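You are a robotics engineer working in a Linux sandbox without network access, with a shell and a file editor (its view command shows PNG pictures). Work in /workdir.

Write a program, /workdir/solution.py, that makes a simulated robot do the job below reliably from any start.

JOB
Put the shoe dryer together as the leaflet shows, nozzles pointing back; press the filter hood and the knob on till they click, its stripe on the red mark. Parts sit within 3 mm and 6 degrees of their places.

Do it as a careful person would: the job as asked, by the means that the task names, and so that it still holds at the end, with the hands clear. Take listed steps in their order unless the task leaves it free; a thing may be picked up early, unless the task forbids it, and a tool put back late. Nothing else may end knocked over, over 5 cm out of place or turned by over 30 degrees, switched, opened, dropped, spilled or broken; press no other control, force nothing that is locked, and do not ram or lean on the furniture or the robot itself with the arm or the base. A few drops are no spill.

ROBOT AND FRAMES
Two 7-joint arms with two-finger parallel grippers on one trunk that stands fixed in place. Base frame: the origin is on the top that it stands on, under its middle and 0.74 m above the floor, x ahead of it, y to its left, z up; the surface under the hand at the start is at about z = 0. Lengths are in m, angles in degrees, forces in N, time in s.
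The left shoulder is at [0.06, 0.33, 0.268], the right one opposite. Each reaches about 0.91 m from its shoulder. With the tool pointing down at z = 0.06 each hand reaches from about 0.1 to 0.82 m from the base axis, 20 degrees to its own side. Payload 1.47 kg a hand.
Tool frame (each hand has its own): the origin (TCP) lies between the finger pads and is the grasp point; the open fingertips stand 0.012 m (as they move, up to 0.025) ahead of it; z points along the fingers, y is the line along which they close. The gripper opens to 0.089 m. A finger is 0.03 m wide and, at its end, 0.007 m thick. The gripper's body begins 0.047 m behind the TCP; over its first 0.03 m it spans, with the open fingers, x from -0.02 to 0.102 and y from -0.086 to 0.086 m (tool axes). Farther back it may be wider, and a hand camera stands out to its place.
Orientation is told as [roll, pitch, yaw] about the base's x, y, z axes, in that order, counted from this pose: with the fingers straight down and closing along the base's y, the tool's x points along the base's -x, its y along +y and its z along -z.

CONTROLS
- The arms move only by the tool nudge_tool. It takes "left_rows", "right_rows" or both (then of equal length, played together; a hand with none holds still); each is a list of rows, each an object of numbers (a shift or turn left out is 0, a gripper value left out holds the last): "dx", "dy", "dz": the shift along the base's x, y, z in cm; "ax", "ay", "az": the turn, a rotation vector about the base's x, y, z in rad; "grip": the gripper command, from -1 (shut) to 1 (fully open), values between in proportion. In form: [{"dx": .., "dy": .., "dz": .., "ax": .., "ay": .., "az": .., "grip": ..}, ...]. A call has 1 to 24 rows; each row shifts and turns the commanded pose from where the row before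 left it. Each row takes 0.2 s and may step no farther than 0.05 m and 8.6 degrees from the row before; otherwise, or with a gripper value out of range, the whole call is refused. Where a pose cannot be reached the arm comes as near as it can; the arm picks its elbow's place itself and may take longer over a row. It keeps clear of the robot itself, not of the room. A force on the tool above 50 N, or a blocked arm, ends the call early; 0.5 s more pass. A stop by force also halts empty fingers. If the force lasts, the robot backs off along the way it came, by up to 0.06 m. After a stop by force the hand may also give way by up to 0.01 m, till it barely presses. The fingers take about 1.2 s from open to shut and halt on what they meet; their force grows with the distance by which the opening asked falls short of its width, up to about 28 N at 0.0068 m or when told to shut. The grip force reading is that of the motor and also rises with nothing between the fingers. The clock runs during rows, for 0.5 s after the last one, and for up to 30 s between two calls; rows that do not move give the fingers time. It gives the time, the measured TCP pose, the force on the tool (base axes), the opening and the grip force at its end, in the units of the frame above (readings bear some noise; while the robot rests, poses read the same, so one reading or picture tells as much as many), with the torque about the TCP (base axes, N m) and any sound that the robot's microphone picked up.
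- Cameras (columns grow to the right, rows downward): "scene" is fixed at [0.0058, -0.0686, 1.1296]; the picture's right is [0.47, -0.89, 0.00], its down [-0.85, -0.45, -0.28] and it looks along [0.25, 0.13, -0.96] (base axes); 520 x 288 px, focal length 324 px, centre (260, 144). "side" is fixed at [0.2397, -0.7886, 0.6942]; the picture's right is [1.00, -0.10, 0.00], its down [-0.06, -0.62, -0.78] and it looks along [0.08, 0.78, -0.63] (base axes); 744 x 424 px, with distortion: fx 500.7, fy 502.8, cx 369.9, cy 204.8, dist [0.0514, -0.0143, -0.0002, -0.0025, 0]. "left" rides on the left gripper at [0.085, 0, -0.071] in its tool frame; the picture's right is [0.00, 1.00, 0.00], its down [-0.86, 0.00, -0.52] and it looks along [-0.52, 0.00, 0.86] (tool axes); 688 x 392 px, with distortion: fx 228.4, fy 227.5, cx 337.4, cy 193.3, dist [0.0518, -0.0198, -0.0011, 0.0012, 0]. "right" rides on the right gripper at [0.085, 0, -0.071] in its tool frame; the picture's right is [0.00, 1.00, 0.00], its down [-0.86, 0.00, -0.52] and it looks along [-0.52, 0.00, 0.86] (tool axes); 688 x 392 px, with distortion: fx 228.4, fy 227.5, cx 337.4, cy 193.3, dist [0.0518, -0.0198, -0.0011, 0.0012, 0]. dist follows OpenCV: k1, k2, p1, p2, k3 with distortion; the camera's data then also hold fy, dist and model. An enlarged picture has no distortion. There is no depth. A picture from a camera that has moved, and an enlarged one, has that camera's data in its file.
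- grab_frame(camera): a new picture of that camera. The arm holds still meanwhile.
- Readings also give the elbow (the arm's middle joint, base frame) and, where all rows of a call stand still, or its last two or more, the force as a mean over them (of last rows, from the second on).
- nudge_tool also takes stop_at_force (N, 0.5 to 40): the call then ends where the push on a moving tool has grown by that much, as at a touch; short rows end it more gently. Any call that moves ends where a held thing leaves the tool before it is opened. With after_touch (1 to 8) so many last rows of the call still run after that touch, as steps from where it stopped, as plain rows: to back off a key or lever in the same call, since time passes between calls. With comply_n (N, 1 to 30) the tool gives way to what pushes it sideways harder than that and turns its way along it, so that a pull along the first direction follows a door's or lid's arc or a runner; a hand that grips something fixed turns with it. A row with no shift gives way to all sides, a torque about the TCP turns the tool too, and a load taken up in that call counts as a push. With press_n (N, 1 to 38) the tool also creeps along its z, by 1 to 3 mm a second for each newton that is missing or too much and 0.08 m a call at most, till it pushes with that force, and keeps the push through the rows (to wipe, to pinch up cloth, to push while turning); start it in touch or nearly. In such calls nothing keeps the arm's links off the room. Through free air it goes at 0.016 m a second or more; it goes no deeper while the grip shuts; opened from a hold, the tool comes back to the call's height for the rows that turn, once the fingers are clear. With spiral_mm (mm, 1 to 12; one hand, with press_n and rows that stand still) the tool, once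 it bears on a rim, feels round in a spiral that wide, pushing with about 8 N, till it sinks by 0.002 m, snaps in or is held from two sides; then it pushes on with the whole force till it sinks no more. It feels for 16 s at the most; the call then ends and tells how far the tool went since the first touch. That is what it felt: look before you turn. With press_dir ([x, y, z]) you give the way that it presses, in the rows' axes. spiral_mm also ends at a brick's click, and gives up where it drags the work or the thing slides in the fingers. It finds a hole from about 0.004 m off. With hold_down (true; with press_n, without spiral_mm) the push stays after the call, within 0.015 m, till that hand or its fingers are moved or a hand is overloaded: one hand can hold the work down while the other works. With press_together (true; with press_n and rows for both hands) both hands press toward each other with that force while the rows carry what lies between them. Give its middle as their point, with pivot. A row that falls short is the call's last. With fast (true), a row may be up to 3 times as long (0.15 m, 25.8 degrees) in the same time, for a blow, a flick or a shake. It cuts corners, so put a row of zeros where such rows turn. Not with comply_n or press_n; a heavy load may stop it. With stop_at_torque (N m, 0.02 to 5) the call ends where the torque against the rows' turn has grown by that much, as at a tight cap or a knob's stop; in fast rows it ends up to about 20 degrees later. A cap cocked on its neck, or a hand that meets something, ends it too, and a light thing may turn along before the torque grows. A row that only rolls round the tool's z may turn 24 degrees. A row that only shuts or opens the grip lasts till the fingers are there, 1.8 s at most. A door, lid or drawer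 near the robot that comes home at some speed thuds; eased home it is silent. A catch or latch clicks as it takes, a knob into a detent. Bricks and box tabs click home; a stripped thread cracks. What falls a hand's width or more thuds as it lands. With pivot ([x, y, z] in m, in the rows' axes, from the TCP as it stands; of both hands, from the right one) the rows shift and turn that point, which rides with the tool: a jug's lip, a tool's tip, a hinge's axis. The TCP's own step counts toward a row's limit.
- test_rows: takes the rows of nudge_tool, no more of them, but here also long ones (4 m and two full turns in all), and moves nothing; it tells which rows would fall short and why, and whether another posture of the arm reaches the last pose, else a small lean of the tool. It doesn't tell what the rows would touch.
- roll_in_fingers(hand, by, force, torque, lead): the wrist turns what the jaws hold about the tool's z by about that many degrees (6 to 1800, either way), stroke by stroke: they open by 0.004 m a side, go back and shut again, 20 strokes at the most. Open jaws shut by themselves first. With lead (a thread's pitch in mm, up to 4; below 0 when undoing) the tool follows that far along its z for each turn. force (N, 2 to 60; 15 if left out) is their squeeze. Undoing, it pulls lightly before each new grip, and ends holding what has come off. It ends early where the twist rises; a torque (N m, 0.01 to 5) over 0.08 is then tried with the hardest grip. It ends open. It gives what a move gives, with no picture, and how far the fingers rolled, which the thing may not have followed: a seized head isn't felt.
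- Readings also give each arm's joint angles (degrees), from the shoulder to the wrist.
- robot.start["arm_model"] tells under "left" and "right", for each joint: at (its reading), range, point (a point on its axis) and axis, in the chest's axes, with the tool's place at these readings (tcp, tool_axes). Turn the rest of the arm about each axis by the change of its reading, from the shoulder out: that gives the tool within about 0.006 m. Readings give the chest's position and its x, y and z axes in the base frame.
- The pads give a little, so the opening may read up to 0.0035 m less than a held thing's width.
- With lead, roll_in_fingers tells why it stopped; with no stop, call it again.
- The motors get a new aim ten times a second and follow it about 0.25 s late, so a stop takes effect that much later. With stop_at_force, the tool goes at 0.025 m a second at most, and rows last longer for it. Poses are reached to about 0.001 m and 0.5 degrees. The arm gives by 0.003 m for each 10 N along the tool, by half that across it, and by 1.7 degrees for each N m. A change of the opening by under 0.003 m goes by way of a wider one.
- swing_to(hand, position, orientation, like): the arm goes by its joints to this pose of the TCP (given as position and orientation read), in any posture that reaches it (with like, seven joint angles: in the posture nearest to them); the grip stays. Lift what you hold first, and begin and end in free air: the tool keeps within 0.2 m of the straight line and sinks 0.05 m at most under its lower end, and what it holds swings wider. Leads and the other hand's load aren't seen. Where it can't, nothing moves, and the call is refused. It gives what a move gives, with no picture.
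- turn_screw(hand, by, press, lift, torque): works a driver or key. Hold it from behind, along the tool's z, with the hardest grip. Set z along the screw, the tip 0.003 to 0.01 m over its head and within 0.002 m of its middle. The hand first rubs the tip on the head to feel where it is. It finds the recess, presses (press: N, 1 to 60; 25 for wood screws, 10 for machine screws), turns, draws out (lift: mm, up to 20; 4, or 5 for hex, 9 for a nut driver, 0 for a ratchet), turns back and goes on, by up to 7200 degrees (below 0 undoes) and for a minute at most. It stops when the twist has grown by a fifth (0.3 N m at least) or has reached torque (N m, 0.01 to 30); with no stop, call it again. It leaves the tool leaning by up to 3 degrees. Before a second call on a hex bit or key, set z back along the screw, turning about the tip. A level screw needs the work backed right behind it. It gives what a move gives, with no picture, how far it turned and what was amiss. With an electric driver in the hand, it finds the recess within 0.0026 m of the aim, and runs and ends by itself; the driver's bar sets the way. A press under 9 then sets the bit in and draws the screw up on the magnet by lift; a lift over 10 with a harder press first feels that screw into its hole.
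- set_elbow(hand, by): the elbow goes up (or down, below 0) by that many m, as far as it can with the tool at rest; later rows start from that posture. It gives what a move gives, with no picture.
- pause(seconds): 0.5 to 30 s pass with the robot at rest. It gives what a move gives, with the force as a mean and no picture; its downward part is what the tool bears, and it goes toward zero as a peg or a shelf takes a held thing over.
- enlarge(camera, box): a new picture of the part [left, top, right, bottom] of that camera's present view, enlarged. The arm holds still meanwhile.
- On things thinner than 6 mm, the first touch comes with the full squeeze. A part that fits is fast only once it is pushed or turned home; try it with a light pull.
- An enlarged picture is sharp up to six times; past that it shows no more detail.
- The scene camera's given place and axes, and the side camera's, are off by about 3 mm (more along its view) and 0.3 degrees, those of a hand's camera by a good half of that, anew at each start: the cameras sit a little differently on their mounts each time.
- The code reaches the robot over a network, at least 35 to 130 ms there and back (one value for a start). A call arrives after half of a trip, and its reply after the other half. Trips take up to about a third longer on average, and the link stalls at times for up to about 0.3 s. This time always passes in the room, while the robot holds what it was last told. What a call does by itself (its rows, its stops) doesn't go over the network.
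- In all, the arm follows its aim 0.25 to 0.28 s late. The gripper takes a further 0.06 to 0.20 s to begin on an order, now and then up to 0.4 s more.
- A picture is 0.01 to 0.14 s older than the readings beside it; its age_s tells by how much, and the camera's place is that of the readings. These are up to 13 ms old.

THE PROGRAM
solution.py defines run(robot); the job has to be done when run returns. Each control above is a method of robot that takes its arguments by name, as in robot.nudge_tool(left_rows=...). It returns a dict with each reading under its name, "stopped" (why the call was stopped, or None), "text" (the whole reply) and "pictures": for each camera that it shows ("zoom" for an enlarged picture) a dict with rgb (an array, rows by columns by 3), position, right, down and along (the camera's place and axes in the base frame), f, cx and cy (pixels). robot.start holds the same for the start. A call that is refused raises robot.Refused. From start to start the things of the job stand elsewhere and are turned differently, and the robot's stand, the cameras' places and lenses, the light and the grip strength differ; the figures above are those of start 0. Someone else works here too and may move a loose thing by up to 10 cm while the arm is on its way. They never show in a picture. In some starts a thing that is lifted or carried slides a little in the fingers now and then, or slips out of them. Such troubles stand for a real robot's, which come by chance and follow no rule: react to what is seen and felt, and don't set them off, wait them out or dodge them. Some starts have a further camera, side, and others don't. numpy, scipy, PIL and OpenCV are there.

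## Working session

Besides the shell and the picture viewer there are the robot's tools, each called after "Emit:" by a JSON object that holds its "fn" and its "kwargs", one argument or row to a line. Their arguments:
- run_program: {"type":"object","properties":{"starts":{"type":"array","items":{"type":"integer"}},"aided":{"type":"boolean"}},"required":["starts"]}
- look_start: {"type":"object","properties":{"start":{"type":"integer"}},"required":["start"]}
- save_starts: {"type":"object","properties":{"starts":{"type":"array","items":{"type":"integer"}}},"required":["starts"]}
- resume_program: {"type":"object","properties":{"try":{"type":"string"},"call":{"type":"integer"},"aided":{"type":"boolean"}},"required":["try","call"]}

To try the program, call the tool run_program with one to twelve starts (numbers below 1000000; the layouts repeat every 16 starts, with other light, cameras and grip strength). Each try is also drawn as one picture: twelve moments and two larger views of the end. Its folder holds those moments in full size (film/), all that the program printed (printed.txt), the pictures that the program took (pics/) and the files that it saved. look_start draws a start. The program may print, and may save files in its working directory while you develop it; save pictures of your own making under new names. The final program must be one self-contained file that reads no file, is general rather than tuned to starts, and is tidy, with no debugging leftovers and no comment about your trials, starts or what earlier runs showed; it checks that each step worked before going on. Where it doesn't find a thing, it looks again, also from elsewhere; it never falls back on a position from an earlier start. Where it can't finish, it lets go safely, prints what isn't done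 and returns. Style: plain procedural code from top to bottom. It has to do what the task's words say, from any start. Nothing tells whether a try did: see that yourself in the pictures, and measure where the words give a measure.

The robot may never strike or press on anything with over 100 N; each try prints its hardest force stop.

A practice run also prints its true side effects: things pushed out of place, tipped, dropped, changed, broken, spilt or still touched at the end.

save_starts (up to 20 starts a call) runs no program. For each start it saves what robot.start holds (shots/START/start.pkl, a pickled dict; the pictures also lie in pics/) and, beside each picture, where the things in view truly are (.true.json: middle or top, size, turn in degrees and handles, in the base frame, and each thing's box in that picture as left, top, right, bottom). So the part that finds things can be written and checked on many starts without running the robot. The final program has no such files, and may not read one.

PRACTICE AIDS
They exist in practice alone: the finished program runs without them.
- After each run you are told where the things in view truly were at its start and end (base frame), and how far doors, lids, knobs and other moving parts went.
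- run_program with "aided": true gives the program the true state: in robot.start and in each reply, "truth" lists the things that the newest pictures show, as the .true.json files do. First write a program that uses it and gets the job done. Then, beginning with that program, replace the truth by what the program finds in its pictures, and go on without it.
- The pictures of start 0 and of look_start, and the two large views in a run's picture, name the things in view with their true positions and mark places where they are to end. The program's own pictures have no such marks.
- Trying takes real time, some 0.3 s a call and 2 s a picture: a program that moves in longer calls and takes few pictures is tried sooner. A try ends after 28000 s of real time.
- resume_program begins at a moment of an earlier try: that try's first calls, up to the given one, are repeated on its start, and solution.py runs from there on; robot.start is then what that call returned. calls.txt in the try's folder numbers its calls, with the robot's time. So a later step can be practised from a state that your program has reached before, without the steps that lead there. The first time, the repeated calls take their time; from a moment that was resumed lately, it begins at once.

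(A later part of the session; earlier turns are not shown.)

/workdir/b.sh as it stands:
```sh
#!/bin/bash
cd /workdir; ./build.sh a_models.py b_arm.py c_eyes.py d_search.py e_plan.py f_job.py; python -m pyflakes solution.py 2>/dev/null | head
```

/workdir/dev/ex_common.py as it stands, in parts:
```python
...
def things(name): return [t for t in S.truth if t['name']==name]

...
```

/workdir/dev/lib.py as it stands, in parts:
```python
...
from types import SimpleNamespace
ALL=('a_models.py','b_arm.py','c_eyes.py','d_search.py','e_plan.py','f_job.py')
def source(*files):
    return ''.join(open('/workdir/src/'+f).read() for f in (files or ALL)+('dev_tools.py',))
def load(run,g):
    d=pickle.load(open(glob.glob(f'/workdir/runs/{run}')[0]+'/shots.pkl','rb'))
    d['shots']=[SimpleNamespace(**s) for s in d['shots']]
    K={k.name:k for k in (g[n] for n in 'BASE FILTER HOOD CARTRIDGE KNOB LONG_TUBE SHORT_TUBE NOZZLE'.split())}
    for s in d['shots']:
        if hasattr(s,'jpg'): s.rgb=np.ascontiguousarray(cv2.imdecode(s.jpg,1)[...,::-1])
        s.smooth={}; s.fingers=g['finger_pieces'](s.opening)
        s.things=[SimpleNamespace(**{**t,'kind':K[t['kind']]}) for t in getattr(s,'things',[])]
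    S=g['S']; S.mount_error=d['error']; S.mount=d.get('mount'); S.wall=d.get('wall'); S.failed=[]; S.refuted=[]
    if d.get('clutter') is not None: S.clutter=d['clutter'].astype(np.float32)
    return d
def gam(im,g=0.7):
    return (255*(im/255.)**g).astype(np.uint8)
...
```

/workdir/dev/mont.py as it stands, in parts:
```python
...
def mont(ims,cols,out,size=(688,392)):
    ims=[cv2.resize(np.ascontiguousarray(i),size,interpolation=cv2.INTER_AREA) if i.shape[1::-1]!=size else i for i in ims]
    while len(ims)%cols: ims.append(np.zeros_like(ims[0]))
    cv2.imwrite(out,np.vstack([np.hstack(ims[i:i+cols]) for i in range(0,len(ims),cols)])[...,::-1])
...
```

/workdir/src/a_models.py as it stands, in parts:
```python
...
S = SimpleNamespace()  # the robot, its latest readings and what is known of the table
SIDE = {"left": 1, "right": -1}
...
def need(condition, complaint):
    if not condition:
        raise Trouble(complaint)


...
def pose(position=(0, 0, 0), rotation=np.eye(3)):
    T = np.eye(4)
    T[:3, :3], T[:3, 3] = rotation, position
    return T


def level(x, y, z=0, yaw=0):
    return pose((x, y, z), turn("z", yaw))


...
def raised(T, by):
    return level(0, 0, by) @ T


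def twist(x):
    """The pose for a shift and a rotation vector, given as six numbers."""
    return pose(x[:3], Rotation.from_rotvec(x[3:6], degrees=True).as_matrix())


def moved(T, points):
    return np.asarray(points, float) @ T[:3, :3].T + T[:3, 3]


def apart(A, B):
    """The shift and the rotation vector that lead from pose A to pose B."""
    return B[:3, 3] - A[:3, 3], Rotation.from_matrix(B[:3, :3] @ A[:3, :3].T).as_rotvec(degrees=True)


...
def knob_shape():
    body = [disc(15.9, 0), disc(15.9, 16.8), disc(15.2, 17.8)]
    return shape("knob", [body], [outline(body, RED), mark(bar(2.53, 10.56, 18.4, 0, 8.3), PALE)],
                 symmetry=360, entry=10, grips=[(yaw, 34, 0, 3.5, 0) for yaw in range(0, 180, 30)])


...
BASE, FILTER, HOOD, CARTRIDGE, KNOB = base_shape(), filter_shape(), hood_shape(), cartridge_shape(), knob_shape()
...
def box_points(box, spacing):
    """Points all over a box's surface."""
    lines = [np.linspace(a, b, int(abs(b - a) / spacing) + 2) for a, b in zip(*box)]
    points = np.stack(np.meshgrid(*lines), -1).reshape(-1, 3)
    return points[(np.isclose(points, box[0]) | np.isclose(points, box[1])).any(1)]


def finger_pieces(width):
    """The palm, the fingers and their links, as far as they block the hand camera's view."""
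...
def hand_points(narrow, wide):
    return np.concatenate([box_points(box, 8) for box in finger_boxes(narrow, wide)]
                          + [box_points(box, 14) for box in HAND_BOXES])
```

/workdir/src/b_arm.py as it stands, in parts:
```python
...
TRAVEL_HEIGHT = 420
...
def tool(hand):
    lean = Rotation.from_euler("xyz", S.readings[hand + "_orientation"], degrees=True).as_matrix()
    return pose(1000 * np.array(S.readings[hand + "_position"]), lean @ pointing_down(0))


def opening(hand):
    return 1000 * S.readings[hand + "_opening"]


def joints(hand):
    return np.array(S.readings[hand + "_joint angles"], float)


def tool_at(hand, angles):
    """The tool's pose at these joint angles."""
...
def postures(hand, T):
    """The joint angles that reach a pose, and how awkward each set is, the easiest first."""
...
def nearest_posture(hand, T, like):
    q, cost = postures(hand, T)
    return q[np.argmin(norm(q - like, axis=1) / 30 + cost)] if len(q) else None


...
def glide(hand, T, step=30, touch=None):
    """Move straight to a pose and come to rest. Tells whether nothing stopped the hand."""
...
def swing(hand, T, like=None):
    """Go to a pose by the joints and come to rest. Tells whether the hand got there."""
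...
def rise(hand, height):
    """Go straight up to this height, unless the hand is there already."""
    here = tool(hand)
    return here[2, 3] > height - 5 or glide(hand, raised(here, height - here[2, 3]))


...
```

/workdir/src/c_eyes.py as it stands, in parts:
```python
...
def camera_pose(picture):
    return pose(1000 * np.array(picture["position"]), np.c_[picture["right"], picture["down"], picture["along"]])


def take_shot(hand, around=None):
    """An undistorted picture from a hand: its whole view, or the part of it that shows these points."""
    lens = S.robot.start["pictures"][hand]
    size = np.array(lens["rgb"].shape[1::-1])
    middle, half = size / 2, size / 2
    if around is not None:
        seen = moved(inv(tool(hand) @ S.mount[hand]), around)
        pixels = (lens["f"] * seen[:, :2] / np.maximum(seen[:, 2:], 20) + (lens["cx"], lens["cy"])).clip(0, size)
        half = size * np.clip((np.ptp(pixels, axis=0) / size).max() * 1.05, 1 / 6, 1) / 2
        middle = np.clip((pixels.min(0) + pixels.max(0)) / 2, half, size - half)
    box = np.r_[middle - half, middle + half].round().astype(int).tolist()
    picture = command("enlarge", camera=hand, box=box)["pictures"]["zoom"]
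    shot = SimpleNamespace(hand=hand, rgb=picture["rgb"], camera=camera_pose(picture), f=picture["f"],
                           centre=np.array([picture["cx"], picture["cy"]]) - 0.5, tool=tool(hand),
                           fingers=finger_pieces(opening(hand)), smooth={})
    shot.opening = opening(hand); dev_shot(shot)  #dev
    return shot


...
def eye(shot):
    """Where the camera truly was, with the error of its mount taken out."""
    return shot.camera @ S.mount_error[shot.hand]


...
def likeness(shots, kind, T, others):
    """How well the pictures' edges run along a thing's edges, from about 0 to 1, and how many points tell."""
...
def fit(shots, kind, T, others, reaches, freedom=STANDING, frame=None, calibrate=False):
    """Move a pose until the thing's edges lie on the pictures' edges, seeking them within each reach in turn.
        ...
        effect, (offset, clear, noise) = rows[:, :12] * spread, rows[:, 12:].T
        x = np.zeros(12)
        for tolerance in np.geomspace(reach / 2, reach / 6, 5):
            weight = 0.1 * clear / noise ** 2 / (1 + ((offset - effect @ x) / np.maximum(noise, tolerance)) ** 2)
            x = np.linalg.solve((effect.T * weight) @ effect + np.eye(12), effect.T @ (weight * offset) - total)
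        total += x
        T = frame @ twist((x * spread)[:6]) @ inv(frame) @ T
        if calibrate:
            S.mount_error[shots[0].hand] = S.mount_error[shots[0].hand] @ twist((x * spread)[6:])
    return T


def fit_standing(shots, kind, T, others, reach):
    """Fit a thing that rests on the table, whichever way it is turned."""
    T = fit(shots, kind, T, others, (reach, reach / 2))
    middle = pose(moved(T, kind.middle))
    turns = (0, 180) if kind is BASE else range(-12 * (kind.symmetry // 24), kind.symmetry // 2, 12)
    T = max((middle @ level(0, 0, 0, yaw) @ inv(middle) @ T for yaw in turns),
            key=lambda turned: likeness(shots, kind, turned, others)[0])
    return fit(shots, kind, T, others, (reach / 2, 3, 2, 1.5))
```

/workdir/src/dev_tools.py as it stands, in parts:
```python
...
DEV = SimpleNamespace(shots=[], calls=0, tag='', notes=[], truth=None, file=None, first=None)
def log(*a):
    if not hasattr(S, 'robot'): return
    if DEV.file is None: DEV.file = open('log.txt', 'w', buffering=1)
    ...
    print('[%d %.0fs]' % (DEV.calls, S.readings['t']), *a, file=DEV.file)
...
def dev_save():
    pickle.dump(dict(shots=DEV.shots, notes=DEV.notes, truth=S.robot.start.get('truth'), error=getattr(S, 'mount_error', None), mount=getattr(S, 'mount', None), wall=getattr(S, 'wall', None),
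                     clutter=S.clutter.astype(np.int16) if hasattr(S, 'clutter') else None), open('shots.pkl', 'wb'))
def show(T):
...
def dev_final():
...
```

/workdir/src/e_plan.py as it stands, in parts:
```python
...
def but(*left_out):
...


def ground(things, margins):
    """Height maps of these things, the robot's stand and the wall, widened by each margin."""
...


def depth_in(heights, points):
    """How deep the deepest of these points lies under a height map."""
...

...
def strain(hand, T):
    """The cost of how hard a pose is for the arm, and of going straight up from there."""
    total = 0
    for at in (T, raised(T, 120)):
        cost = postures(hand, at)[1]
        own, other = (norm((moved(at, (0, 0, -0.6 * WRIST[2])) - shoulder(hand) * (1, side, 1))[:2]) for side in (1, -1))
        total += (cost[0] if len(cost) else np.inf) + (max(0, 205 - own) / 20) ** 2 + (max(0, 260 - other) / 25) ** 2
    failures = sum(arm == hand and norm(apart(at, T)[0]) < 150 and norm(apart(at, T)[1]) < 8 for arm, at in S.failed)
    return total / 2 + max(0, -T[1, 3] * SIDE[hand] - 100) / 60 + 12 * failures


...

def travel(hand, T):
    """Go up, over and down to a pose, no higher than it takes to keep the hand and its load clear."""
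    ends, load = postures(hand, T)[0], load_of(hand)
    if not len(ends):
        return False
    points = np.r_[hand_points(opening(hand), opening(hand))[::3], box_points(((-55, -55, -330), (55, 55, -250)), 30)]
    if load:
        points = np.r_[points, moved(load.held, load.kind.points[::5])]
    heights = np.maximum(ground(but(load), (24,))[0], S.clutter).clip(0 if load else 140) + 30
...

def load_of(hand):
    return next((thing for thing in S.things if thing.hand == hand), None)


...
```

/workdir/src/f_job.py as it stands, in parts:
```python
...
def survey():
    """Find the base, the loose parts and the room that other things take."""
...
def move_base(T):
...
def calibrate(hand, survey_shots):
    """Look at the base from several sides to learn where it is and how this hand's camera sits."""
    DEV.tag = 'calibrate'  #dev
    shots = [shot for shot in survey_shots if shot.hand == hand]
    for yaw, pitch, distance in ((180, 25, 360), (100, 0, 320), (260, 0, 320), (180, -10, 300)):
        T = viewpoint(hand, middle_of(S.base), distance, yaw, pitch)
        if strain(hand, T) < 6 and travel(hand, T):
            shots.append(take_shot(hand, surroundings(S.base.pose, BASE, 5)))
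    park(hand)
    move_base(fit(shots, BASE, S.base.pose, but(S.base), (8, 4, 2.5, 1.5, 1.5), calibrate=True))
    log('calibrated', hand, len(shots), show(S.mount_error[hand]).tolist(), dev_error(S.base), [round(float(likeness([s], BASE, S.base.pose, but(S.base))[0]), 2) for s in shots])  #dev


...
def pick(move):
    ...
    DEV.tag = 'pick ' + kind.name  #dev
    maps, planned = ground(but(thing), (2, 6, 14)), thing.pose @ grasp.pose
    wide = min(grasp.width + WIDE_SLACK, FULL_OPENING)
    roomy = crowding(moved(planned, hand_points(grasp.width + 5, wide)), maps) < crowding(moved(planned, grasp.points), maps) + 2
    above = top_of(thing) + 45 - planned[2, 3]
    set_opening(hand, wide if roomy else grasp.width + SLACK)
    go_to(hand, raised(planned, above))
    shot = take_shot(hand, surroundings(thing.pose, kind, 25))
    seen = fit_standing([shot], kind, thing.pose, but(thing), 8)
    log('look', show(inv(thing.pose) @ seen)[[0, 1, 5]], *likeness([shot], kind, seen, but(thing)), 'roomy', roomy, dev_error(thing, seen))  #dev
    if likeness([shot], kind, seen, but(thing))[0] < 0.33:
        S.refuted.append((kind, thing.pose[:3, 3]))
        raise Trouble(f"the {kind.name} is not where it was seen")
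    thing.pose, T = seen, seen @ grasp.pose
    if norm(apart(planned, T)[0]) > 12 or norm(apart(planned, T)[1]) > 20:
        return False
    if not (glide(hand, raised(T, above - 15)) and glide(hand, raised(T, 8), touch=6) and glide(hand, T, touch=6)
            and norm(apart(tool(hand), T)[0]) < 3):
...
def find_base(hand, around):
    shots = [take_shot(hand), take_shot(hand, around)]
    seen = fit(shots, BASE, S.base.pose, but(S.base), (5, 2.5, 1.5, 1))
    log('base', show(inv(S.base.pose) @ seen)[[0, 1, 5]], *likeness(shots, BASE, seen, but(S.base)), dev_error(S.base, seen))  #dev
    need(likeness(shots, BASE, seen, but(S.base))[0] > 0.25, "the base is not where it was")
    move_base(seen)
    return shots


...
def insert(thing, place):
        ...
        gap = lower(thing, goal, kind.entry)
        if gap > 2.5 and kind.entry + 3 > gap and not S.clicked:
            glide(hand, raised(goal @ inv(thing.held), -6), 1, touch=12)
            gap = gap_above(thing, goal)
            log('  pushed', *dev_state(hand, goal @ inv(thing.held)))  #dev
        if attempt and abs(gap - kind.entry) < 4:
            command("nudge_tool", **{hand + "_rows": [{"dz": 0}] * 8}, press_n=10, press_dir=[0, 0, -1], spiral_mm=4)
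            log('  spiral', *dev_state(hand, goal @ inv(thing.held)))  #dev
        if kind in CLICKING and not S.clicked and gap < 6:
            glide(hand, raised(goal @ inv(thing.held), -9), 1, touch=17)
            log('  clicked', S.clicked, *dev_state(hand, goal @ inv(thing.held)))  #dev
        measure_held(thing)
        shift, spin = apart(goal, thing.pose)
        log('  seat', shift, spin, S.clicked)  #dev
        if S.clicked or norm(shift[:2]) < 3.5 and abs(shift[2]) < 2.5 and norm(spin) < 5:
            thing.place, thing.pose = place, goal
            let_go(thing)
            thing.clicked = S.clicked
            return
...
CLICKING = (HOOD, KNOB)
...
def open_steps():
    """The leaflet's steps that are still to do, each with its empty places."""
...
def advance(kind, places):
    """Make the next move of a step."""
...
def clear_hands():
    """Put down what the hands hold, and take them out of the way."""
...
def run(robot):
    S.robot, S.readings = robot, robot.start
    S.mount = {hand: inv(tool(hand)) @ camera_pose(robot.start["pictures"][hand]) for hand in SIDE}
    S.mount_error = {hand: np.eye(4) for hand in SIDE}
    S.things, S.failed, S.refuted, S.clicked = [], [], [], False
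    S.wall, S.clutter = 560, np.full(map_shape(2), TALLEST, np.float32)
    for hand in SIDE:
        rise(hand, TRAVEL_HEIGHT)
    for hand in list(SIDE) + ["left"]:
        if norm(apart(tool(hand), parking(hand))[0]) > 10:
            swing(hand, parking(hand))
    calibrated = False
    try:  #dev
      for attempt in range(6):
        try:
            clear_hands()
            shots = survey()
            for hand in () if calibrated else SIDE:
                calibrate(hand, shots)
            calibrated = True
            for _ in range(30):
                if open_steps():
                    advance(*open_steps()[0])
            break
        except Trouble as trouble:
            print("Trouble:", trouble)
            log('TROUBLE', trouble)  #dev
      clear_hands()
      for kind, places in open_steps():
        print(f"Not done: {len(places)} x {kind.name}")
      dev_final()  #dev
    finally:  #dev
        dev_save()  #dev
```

```bash
cd /workdir; cat dev/t_mount.py; cat > dev/t_mount2.py <<'E'
from lib import *
exec(source())
for run in sys.argv[1:]:
    d=load(run,globals())
    M={}
    for hand in SIDE:
        X=np.array([np.r_[apart(S.mount[hand],inv(s.tool)@s.camera)] for s in d['shots'] if s.hand==hand])
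        M[hand]=pose(S.mount[hand][:3,3]+X[:,:3].mean(0),twist(np.r_[0,0,0,X[:,3:].mean(0)])[:3,:3]@S.mount[hand][:3,:3])
        print(run,hand,len(X),'mean',X.mean(0).round(2).tolist(),'std',X.std(0).round(2).tolist())
    res={k:{h:[] for h in SIDE} for k in ('cam','tool','mid')}
    for s in d['shots']:
        if s.tag.startswith(('insert','check')) and s.f<400:
            S.things=s.things; base=s.things[0]
            cam=s.camera; tl=s.tool@M[s.hand]
            dd,w=apart(cam,tl); mid=pose(cam[:3,3]+dd/2,twist(np.r_[0,0,0,w/2])[:3,:3]@cam[:3,:3])
            for k,c in (('cam',cam),('tool',tl),('mid',mid)):
                s.camera=c
                T=fit([s],BASE,base.pose,but(base),(3,2,1.5,1))
                res[k][s.hand].append(show(T)[[0,1,5]])
    for k in res: print('  ',k,[np.std(res[k][h],0).round(2).tolist() for h in SIDE])
E
cd dev; python t_mount2.py 014_start0 014_start2 014_start5 014_start6
```

```text
from lib import *
exec(source())
np.set_printoptions(precision=2)
for run in ('014_start0','014_start5','014_start6'):
    d=load(run,globals())
    for h in SIDE:
        D=np.array([show(inv(S.mount[h])@inv(s.tool)@s.camera) for s in d['shots'] if s.hand==h])
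        print(run,h,len(D),D.mean(0),D.std(0),abs(D).max(0), 'err',show(S.mount_error[h]))
d=load('014_start5',globals())
for s in d['shots']:
    if 368<s.call<392 or 100<s.call<118: print(s.call,s.tag,show(inv(S.mount[s.hand])@inv(s.tool)@s.camera))
014_start0 left 62 mean [0.73, -0.42, 0.15, 0.02, -0.02, 0.01] std [0.27, 0.28, 0.15, 0.04, 0.03, 0.03]
014_start0 right 58 mean [0.56, 0.0, 0.06, 0.02, 0.03, -0.01] std [0.41, 0.42, 0.16, 0.04, 0.03, 0.02]
   cam [[0.27, 0.19, 0.07], [0.2, 0.31, 0.06]]
   tool [[0.27, 0.26, 0.07], [0.29, 0.22, 0.06]]
   mid [[0.24, 0.19, 0.07], [0.23, 0.24, 0.06]]
014_start2 left 62 mean [0.27, -0.07, -0.19, 0.04, 0.03, -0.03] std [0.23, 0.15, 0.14, 0.04, 0.05, 0.03]
014_start2 right 58 mean [0.15, 0.17, 0.14, 0.02, 0.03, -0.04] std [0.31, 0.28, 0.19, 0.05, 0.05, 0.03]
   cam [[0.2, 0.6, 0.11], [0.45, 0.54, 0.17]]
   tool [[0.22, 0.58, 0.11], [0.27, 0.51, 0.07]]
   mid [[0.16, 0.58, 0.1], [0.41, 0.55, 0.18]]
014_start5 left 60 mean [-0.0, 0.15, -0.24, -0.19, 0.02, -0.02] std [0.22, 0.22, 0.12, 0.07, 0.11, 0.04]
014_start5 right 96 mean [0.46, -0.28, -0.22, -0.15, 0.04, -0.06] std [0.29, 0.29, 0.16, 0.1, 0.09, 0.04]
   cam [[0.17, 0.24, 0.1], [0.38, 0.97, 0.13]]
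   tool [[0.19, 0.18, 0.07], [0.45, 1.21, 0.06]]
   mid [[0.16, 0.16, 0.08], [0.4, 1.07, 0.08]]
014_start6 left 57 mean [0.32, 0.05, 0.31, -0.05, 0.06, 0.03] std [0.22, 0.23, 0.22, 0.05, 0.04, 0.03]
014_start6 right 59 mean [0.61, 0.11, -0.01, -0.03, 0.0, -0.01] std [0.39, 0.23, 0.22, 0.04, 0.05, 0.03]
   cam [[0.25, 0.68, 0.07], [0.2, 0.24, 0.03]]
   tool [[0.22, 0.64, 0.08], [0.17, 0.3, 0.04]]
   mid [[0.2, 0.66, 0.07], [0.15, 0.24, 0.03]]
```

```bash
cd /workdir/dev; cat > t_knob.py <<'E'
from lib import *
exec(source())
ims=[]
for run in sorted(glob.glob('/workdir/runs/01[0-4]*')):
    try: d=load(run.split('/')[-1],globals())
    except Exception as e: print(run,e); continue
    for name in ('knob','cartridge'):
      for s in d['shots']:
        if s.tag=='insert '+name:
            t=[t for t in s.things if t.hand and t.kind.name==name]
            if t:
                y=inv(t[0].held)[:3,1]; print(run[-11:],name,round(np.degrees(np.arctan2(y[1],y[0]))%180,1),round(s.opening,1)); break
    for s in d['shots']:
        if s.tag=='pick knob' and len(ims)<6: ims.append(gam(s.rgb))
mont(ims,3,'/workdir/pics/m.png')
E
python t_knob.py; grep -h -A12 "==== knob" ../runs/01[2-4]*/log.txt | grep -E "lowered|snap|closed" | cut -c1-150
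```

```text
/workdir/runs/011_start4 [Errno 2] No such file or directory: '/workdir/runs/011_start4/shots.pkl'
/013_start4 knob 150.3 34.3
/013_start4 cartridge 122.8 25.1
/014_start0 knob 30.3 34.3
/014_start0 cartridge 90.0 25.2
/014_start1 knob 120.3 34.0
/014_start1 cartridge 119.7 25.4
/014_start2 knob 60.0 34.2
/014_start2 cartridge 90.2 25.2
/014_start3 knob 0.1 32.0
/014_start3 cartridge 119.9 25.1
/014_start5 knob 120.3 34.0
/014_start5 cartridge 120.0 25.5
/014_start6 knob 30.1 34.5
/014_start6 cartridge 120.0 25.1
[204 307s] closed 34.3 23.0 [-0.4  0.  -0.3] 0.59 E(1 -1 -0|-1)
[215 322s]    nudge_tool heard: snap | stopped in row 5 (right hand): touch
[215 322s]   lowered off [-0.3  0.5  0. ] F [-2.4, 0.3, -1.2] [0.1, -0.04, -0.01] 34.3
[209 315s] closed 34.3 28.1 [-0.9 -0.3 -0.1] 0.72 E(1 0 0|0)
[223 336s]    nudge_tool heard: snap | stopped in row 5 (right hand): touch
[223 336s]   lowered off [ 0.1 -0.8  0. ] F [-0.2, -1.1, -1.8] [-0.01, 0.03, 0.02] 34.3
[236 350s] closed 34.3 22.1 [ 0.2 -0.4  0.1] 0.81 E(0 1 0|0)
[251 376s]   lowered off [ 1.   0.1 -1.2] F [0.2, -0.4, 0.5] [0.0, -0.02, -0.01] 34.3
[318 494s] closed 34.4 21.8 [0.8 0.  0. ] 0.57 E(0 0 0|1)
[327 508s]   lowered off [-0.2  0.4  0.1] F [-0.8, -0.1, 0.4] [-0.01, -0.01, -0.05] 34.4
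[397 629s] closed 34.0 22.1 [-0.7  0.4 -0.1] 0.53 E(0 1 0|1)
[408 647s]   lowered off [ 0.5 -0.7  7.1] F [-0.3, -0.9, -0.4] [-0.06, 0.01, 0.01] 34.0
[409 650s]    nudge_tool heard: snap | stopped in row 13 (right hand): touch
[205 305s] closed 34.2 28.7 [ 0.4 -1.  -0.1] 0.53 E(1 0 0|-1)
[217 321s]   lowered off [-1.  -0.7  0.2] F [-1.1, -0.2, 0.6] [0.02, 0.01, 0.01] 34.2
[218 324s]    nudge_tool heard: snap
[274 409s] closed 32.0 27.4 [ 1.   0.  -0.1] 0.74 E(-2 1 0|0)
[286 425s]    nudge_tool heard: snap | stopped in row 5 (right hand): touch
[286 425s]   lowered off [ 0.2 -0.4  0.2] F [2.1, -1.3, -2.8] [0.0, -0.18, -0.04] 32.0
[261 388s] closed 32.0 28.4 [-0.4  0.   0. ] 0.75 E(-1 -1 0|0)
[341 523s] closed 34.0 27.5 [ 0.9 -0.3 -0.1] 0.61 E(0 -1 0|1)
[353 538s]    nudge_tool heard: snap | stopped in row 4 (right hand): touch
[353 538s]   lowered off [-0.5 -0.1  0.3] F [-1.2, -0.9, -2.4] [0.01, 0.06, 0.03] 34.0
[208 310s] closed 34.5 25.2 [ 1.1  0.7 -0.1] 0.41 E(1 0 0|-1)
[219 325s]    nudge_tool heard: snap | stopped in row 5 (right hand): touch
[219 325s]   lowered off [ 0.4 -0.1  0.3] F [3.1, 3.9, -3.2] [0.08, -0.07, -0.01] 34.5
```

View /workdir/pics/m.png

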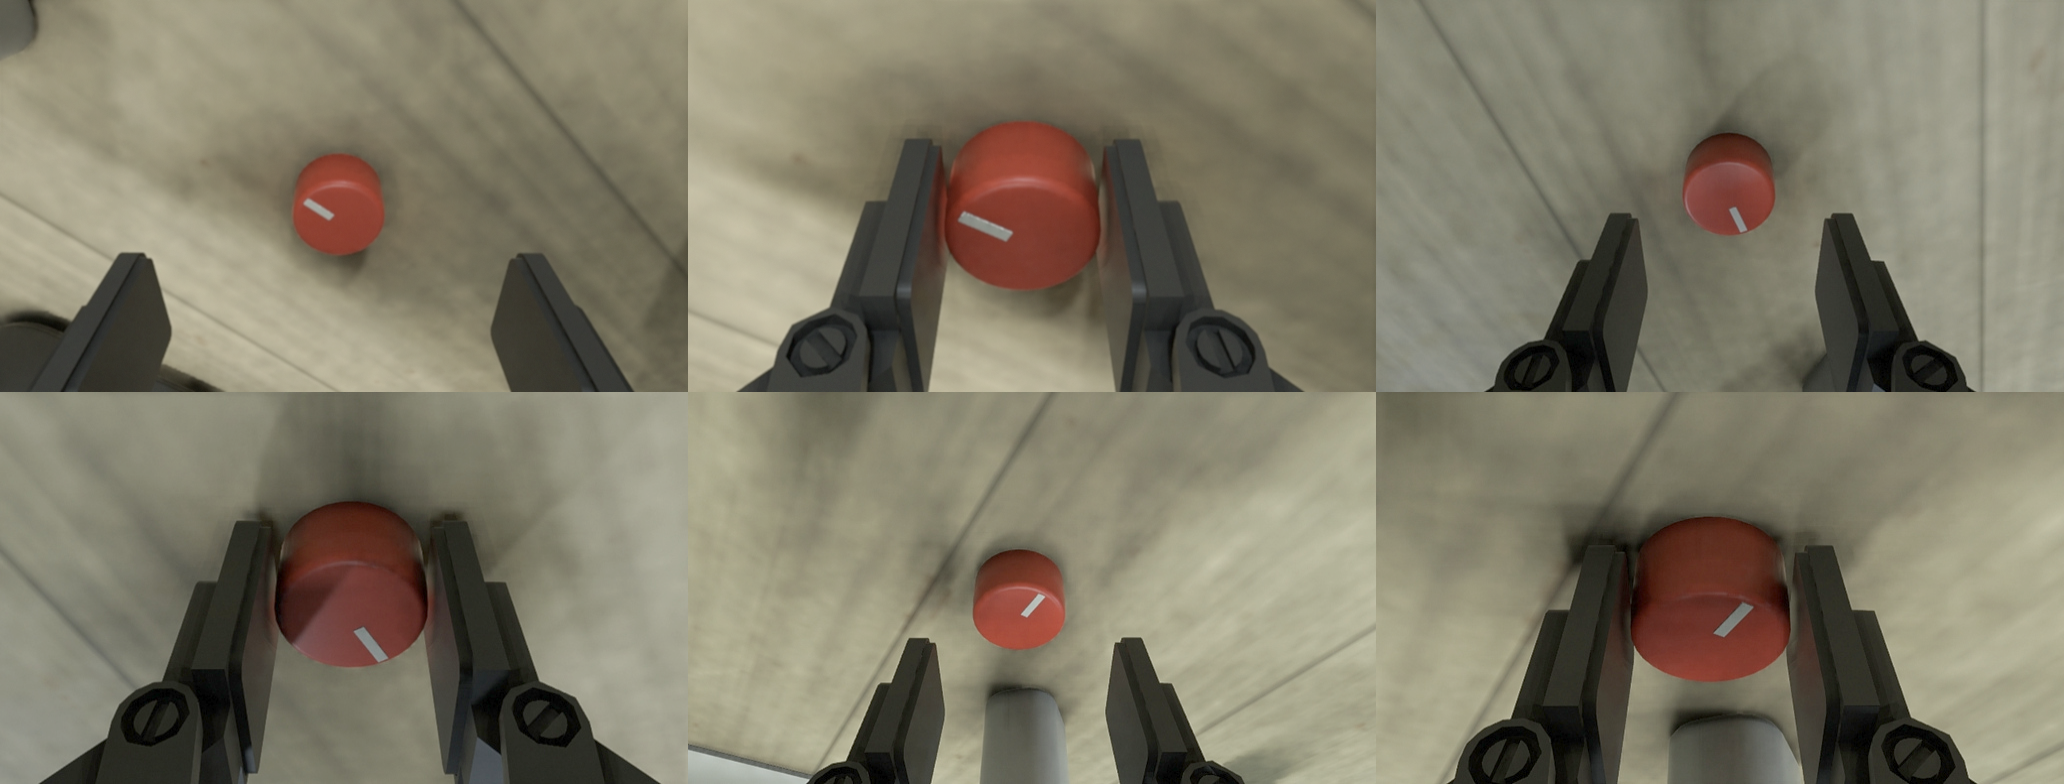

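```bash
cd /workdir; grep -h -B2 -A3 "refused" runs/014_start*/log.txt | tr -s ' ' | cut -c1-330; grep -h -B4 "TROUBLE" runs/014_start*/log.txt | tr -s ' ' | cut -c1-260
```

```text
[318 494s] closed 34.4 21.8 [0.8 0. 0. ] 0.57 E(0 0 0|1)
[319 496s] travel right h 154 stops 1 hit 0 [ 61. 15. 10. 112. 10. 54. -93.]
[320 498s] swing refused it found no way there; nothing moved
[320 498s] TROUBLE the right hand didn't get to where it should
[320 498s] travel right h 60 stops 1 hit 0 [ 92. -0. -83. 153. -6. 17. 15.]
[323 501s] held 0.56 0.52 0.47 34.4 E(0 0 0|0)
--
[261 388s] closed 32.0 28.4 [-0.4 0. 0. ] 0.75 E(-1 -1 0|0)
[262 390s] travel right h 107 stops 1 hit 0 [ 18. -4. 6. 139. 13. 73. -162.]
[263 391s] swing refused it found no way there; nothing moved
[263 391s] TROUBLE the right hand didn't get to where it should
[263 391s] travel right h 161 stops 1 hit 0 [ -13. 4. 6. 124. 11. 81. -162.]
[264 393s] swing refused it found no way there; nothing moved
[264 393s] TROUBLE the right hand didn't get to where it should
[264 393s] travel right h 136 stops 1 hit 0 [ 22. 6. -15. 125. -10. 77. 162.]
[268 398s] held 0.79 0.8 0.76 SLID [-0.7 0. 1.1 -0. -0.3 0. ] 32.0 E(0 0 -1|0)
[231 342s] look [-1.1 0.5 -7.6] 0.88 114 roomy True E(-1 0 0|0)
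[236 350s] closed 34.3 22.1 [ 0.2 -0.4 0.1] 0.81 E(0 1 0|0)
[237 352s] travel right h 330 stops 1 hit 1100 [ 70. 4. 1. 97. 9. 74. -60.]
[241 360s] nudge_tool right hand out of reach, approached as far as the arm can: row 6 (row 6: the arm would meet the other arm; short by 0.027 m and 0.0 degrees)
[241 360s] TROUBLE the right hand didn't get to where it should
--
[313 487s] look [ 2.1 -0. -7. ] 0.81 114 roomy True E(1 0 0|1)
[318 494s] closed 34.4 21.8 [0.8 0. 0. ] 0.57 E(0 0 0|1)
[319 496s] travel right h 154 stops 1 hit 0 [ 61. 15. 10. 112. 10. 54. -93.]
[320 498s] swing refused it found no way there; nothing moved
[320 498s] TROUBLE the right hand didn't get to where it should
--
[199 286s] check [ 0.1 -0.6 0.7 0.3 0.1 0.8] 0.58 E(-1 1 0|11)
[203 286s] ==== knob right cost 2.88 lean -10 width 34 final True [ 225.6 -370.1]
[204 289s] travel right h 187 stops 1 hit 0 [ 14. -59. -21. 163. -17. 85. 6.]
[209 296s] look [ 0.9 0.4 -82.3] 0.03 116 roomy True E(51 -32 0|-58)
[209 296s] TROUBLE the knob is not where it was seen
--
[151 221s] travel left h 181 stops 1 hit 2 [-20. -40. -5. 119. -3. 101. -24.]
[158 230s] ==== cartridge right cost 1.2 lean 0 width 25 final True [ 185.2 -143.8]
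[159 233s] travel right h 184 stops 1 hit -0 [ 42. -53. 13. 164. 11. 69. 3.]
[163 238s] look [-6.9 1.7 0.8] 0.0 117 roomy True E(42 -44 0|6)
[163 238s] TROUBLE the cartridge is not where it was seen
--
[256 382s] look [-0.5 -0.1 6.4] 0.86 114 roomy True E(0 -1 0|0)
[261 388s] closed 32.0 28.4 [-0.4 0. 0. ] 0.75 E(-1 -1 0|0)
[262 390s] travel right h 107 stops 1 hit 0 [ 18. -4. 6. 139. 13. 73. -162.]
[263 391s] swing refused it found no way there; nothing moved
[263 391s] TROUBLE the right hand didn't get to where it should
[263 391s] travel right h 161 stops 1 hit 0 [ -13. 4. 6. 124. 11. 81. -162.]
[264 393s] swing refused it found no way there; nothing moved
[264 393s] TROUBLE the right hand didn't get to where it should
--
[618 885s] held 0.63 0.6 0.67 SLID [-0.8 -0.4 0.5 -0. -0.8 -0.2] 40.4 E(1 0 0|0 tilt1)
[618 885s] seat [1.1 0.5 0.1] [ 0.1 -0.9 0.3] False
[619 887s] open [-0.6, -0.3, -0.4]
[622 889s] base [ 0. 0. -0.] 0.0 0 E(0 0 2|0)
[622 889s] TROUBLE the base is not where it was
```

```bash
cd /workdir/src; cp -r /workdir/src /workdir/src_014; python - <<'E'
import re
def sub(f,a,b,n=1):
    s=open(f).read(); assert s.count(a)>=1,(f,a); 
    if n==1: assert s.count(a)==1,(f,a,s.count(a))
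    open(f,'w').write(s.replace(a,b))
# A: one pose for tool and camera
sub('c_eyes.py','''rgb=picture["rgb"], camera=camera_pose(picture), f=picture["f"],
                           centre=np.array([picture["cx"], picture["cy"]]) - 0.5, tool=tool(hand),
                           fingers=finger_pieces(opening(hand)), smooth={})''','''rgb=picture["rgb"], f=picture["f"], tool=tool(hand), smooth={},
                           centre=np.array([picture["cx"], picture["cy"]]) - 0.5, fingers=finger_pieces(opening(hand)))''')
sub('c_eyes.py','''    """Where the camera truly was, with the error of its mount taken out."""
    return shot.camera @ S.mount_error[shot.hand]''','''    """The pose of the camera that took a shot."""
    return shot.tool @ S.mount[shot.hand]''')
sub('c_eyes.py','S.mount_error[shots[0].hand] = S.mount_error[shots[0].hand] @','S.mount[shots[0].hand] = S.mount[shots[0].hand] @')
sub('f_job.py','show(S.mount_error[hand]).tolist()','show(inv(DEV.mount[hand]) @ S.mount[hand]).tolist()')
sub('f_job.py','    S.mount_error = {hand: np.eye(4) for hand in SIDE}\n','    DEV.mount = dict(S.mount)  #dev\n')
# B: knob
sub('a_models.py','grips=[(yaw, 34, 0, 3.5, 0) for yaw in range(0, 180, 30)])','grips=[(yaw, 32, 0, 4, 0) for yaw in range(0, 180, 45)])')
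# C: several starts for the close look
sub('c_eyes.py','''    """Fit a thing that rests on the table, whichever way it is turned."""
    T = fit(shots, kind, T, others, (reach, reach / 2))
    middle = pose(moved(T, kind.middle))
    turns = (0, 180) if kind is BASE else range(-12 * (kind.symmetry // 24), kind.symmetry // 2, 12)
    T = max((middle @ level(0, 0, 0, yaw) @ inv(middle) @ T for yaw in turns),
            key=lambda turned: likeness(shots, kind, turned, others)[0])
    return fit(shots, kind, T, others, (reach / 2, 3, 2, 1.5))
''','''    """Fit a thing that rests on the table, whichever way it is turned."""
    T = fit(shots, kind, T, others, (reach, reach / 2))
    middle = pose(moved(T, kind.middle))
    turns = (0, 180) if kind is BASE else range(-12 * (kind.symmetry // 24), kind.symmetry // 2, 12)
    T = likeliest(shots, kind, [middle @ level(0, 0, 0, yaw) @ inv(middle) @ T for yaw in turns], others)
    return fit(shots, kind, T, others, (reach / 2, 3, 2, 1.5))


def likeliest(shots, kind, poses, others):
    return max(poses, key=lambda T: likeness(shots, kind, T, others)[0])
''')
sub('f_job.py','''    seen = fit_standing([shot], kind, thing.pose, but(thing), 8)
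''','''    starts = [thing.pose @ level(x, y) for x, y in ((0, 0), (7, 0), (-7, 0), (0, 7), (0, -7))]
    seen = likeliest([shot], kind, [fit_standing([shot], kind, T, but(thing), 8) for T in starts], but(thing))
''')
# D: travel
s=open('e_plan.py').read()
a=s.index('def travel('); b=s.index('def load_of')
s=s[:a]+'''def route(hand, T, lowest):
    """The height and the stops of a way to a pose, no higher than it takes to keep the hand and its load clear."""
    ends, load, here = postures(hand, T)[0], load_of(hand), tool(hand)
    points = np.r_[hand_points(opening(hand), opening(hand))[::3], box_points(((-55, -55, -330), (55, 55, -250)), 30)]
    if load:
        points = np.r_[points, moved(load.held, load.kind.points[::5])]
    heights = np.maximum(ground(but(load), (24,))[0], S.clutter).clip(0 if load else 140) + 30
    routes = []
    for height in range(int(lowest), max(int(lowest), TRAVEL_HEIGHT) + 40, 25) if len(ends) else ():
        first, last = (raised(end, max(0, height - end[2, 3])) for end in (here, T))
        q_first, q_last = nearest_posture(hand, first, joints(hand)), nearest_posture(hand, last, ends[0])
        if q_first is None or q_last is None:
            continue
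        halfway = pose((first[:3, 3] + last[:3, 3]) / 2 - (50, 0, 0), tool_at(hand, (q_first + q_last) / 2)[:3, :3])
        q_half = nearest_posture(hand, halfway, (q_first + q_last) / 2)
        for stops in ([(last, q_last)], [(halfway, q_half), (last, q_last)])[:1 if q_half is None else 2]:
            path = [q_first] + [q for _, q in stops]
            depths = [depth_in(heights, moved(tool_at(hand, q), points))
                      for a, b in zip(path, path[1:]) for q in np.linspace(a, b, int(abs(b - a).max() / 4) + 3)[1:-1]]
            routes.append((np.clip(depths, 0, 100).sum() + height / 50 + 2 * len(stops), height, stops))
        if routes[-1][0] < height / 50 + 4.1:
            break
    for cost, height, stops in sorted(routes, key=lambda way: way[0])[:1]: log('  travel', hand, 'h', height, 'stops', len(stops), 'hit %.0f' % (cost - height / 50 - 2 * len(stops)), stops[-1][1].round())  #dev
    return min(routes, key=lambda way: way[0], default=(0, 0, []))[1:]


def travel(hand, T):
    """Go up, over and down to a pose; where the arm finds no way, try a higher one. Tells whether it got there."""
    lowest = min(tool(hand)[2, 3], T[2, 3])
    for _ in range(3):
        height, stops = route(hand, T, lowest)
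        if stops and rise(hand, height) and all(swing(hand, at, q) for at, q in stops):
            arrived = stops[-1][0][2, 3] < T[2, 3] + 1 or glide(hand, T)
            return arrived and norm(apart(tool(hand), T)[0]) < 8
        lowest = min(max(height, lowest) + 120, TRAVEL_HEIGHT)
    return False


'''+s[b:]
s=s.replace('max(0, 260 - other)','max(0, 290 - other)')
open('e_plan.py','w').write(s)
# E: base hidden
sub('f_job.py','''    need(likeness(shots, BASE, seen, but(S.base))[0] > 0.25, "the base is not where it was")
    move_base(seen)
''','''    score, count = likeness(shots, BASE, seen, but(S.base))
    if count > 150:
        need(score > 0.2, "the base is not where it was")
        move_base(seen)
''')
sub('f_job.py','''        if kind in CLICKING and not S.clicked and gap < 6:
            glide(hand, raised(goal @ inv(thing.held), -9), 1, touch=17)
''','''        if kind in CLICKING and not S.clicked and gap < 6:
            glide(hand, raised(goal @ inv(thing.held), -4), 1, touch=10)
''')
s=open('f_job.py').read()
a=s.index('    calibrated = False\n')
s=s[:a]+'''    calibrated = False
    for attempt in range(10):
        try:
            clear_hands()
            shots = survey()
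            for hand in () if calibrated else SIDE:
                calibrate(hand, shots)
            calibrated = True
            for _ in range(30):
                if open_steps():
                    advance(*open_steps()[0])
            break
        except Trouble as trouble:
            print("Trouble:", trouble)
            log('TROUBLE', trouble)  #dev
    clear_hands()
    for kind, places in open_steps():
        print(f"Not done: {len(places)} x {kind.name}")
'''
open('f_job.py','w').write(s)
s=open('dev_tools.py').read()
s=s.replace("error=getattr(S, 'mount_error', None), ","")
s+='''
dev_run = run
def run(robot):
    try:
        dev_run(robot); dev_final()
    finally:
        dev_save()
'''
open('dev_tools.py','w').write(s)
s=open('../dev/lib.py').read()
s=s.replace("S=g['S']; S.mount_error=d['error']; S.mount=d.get('mount');","S=g['S']; S.mount=d.get('mount')\n    if d.get('error') and S.mount: S.mount={h:S.mount[h]@d['error'][h] for h in S.mount}\n    ").replace("\n     S.wall","\n    S.wall")
open('../dev/lib.py','w').write(s)
E
cd ..; ./b.sh; grep -n mount_error src/[a-f]*.py
```

```text
ok 0.39
```

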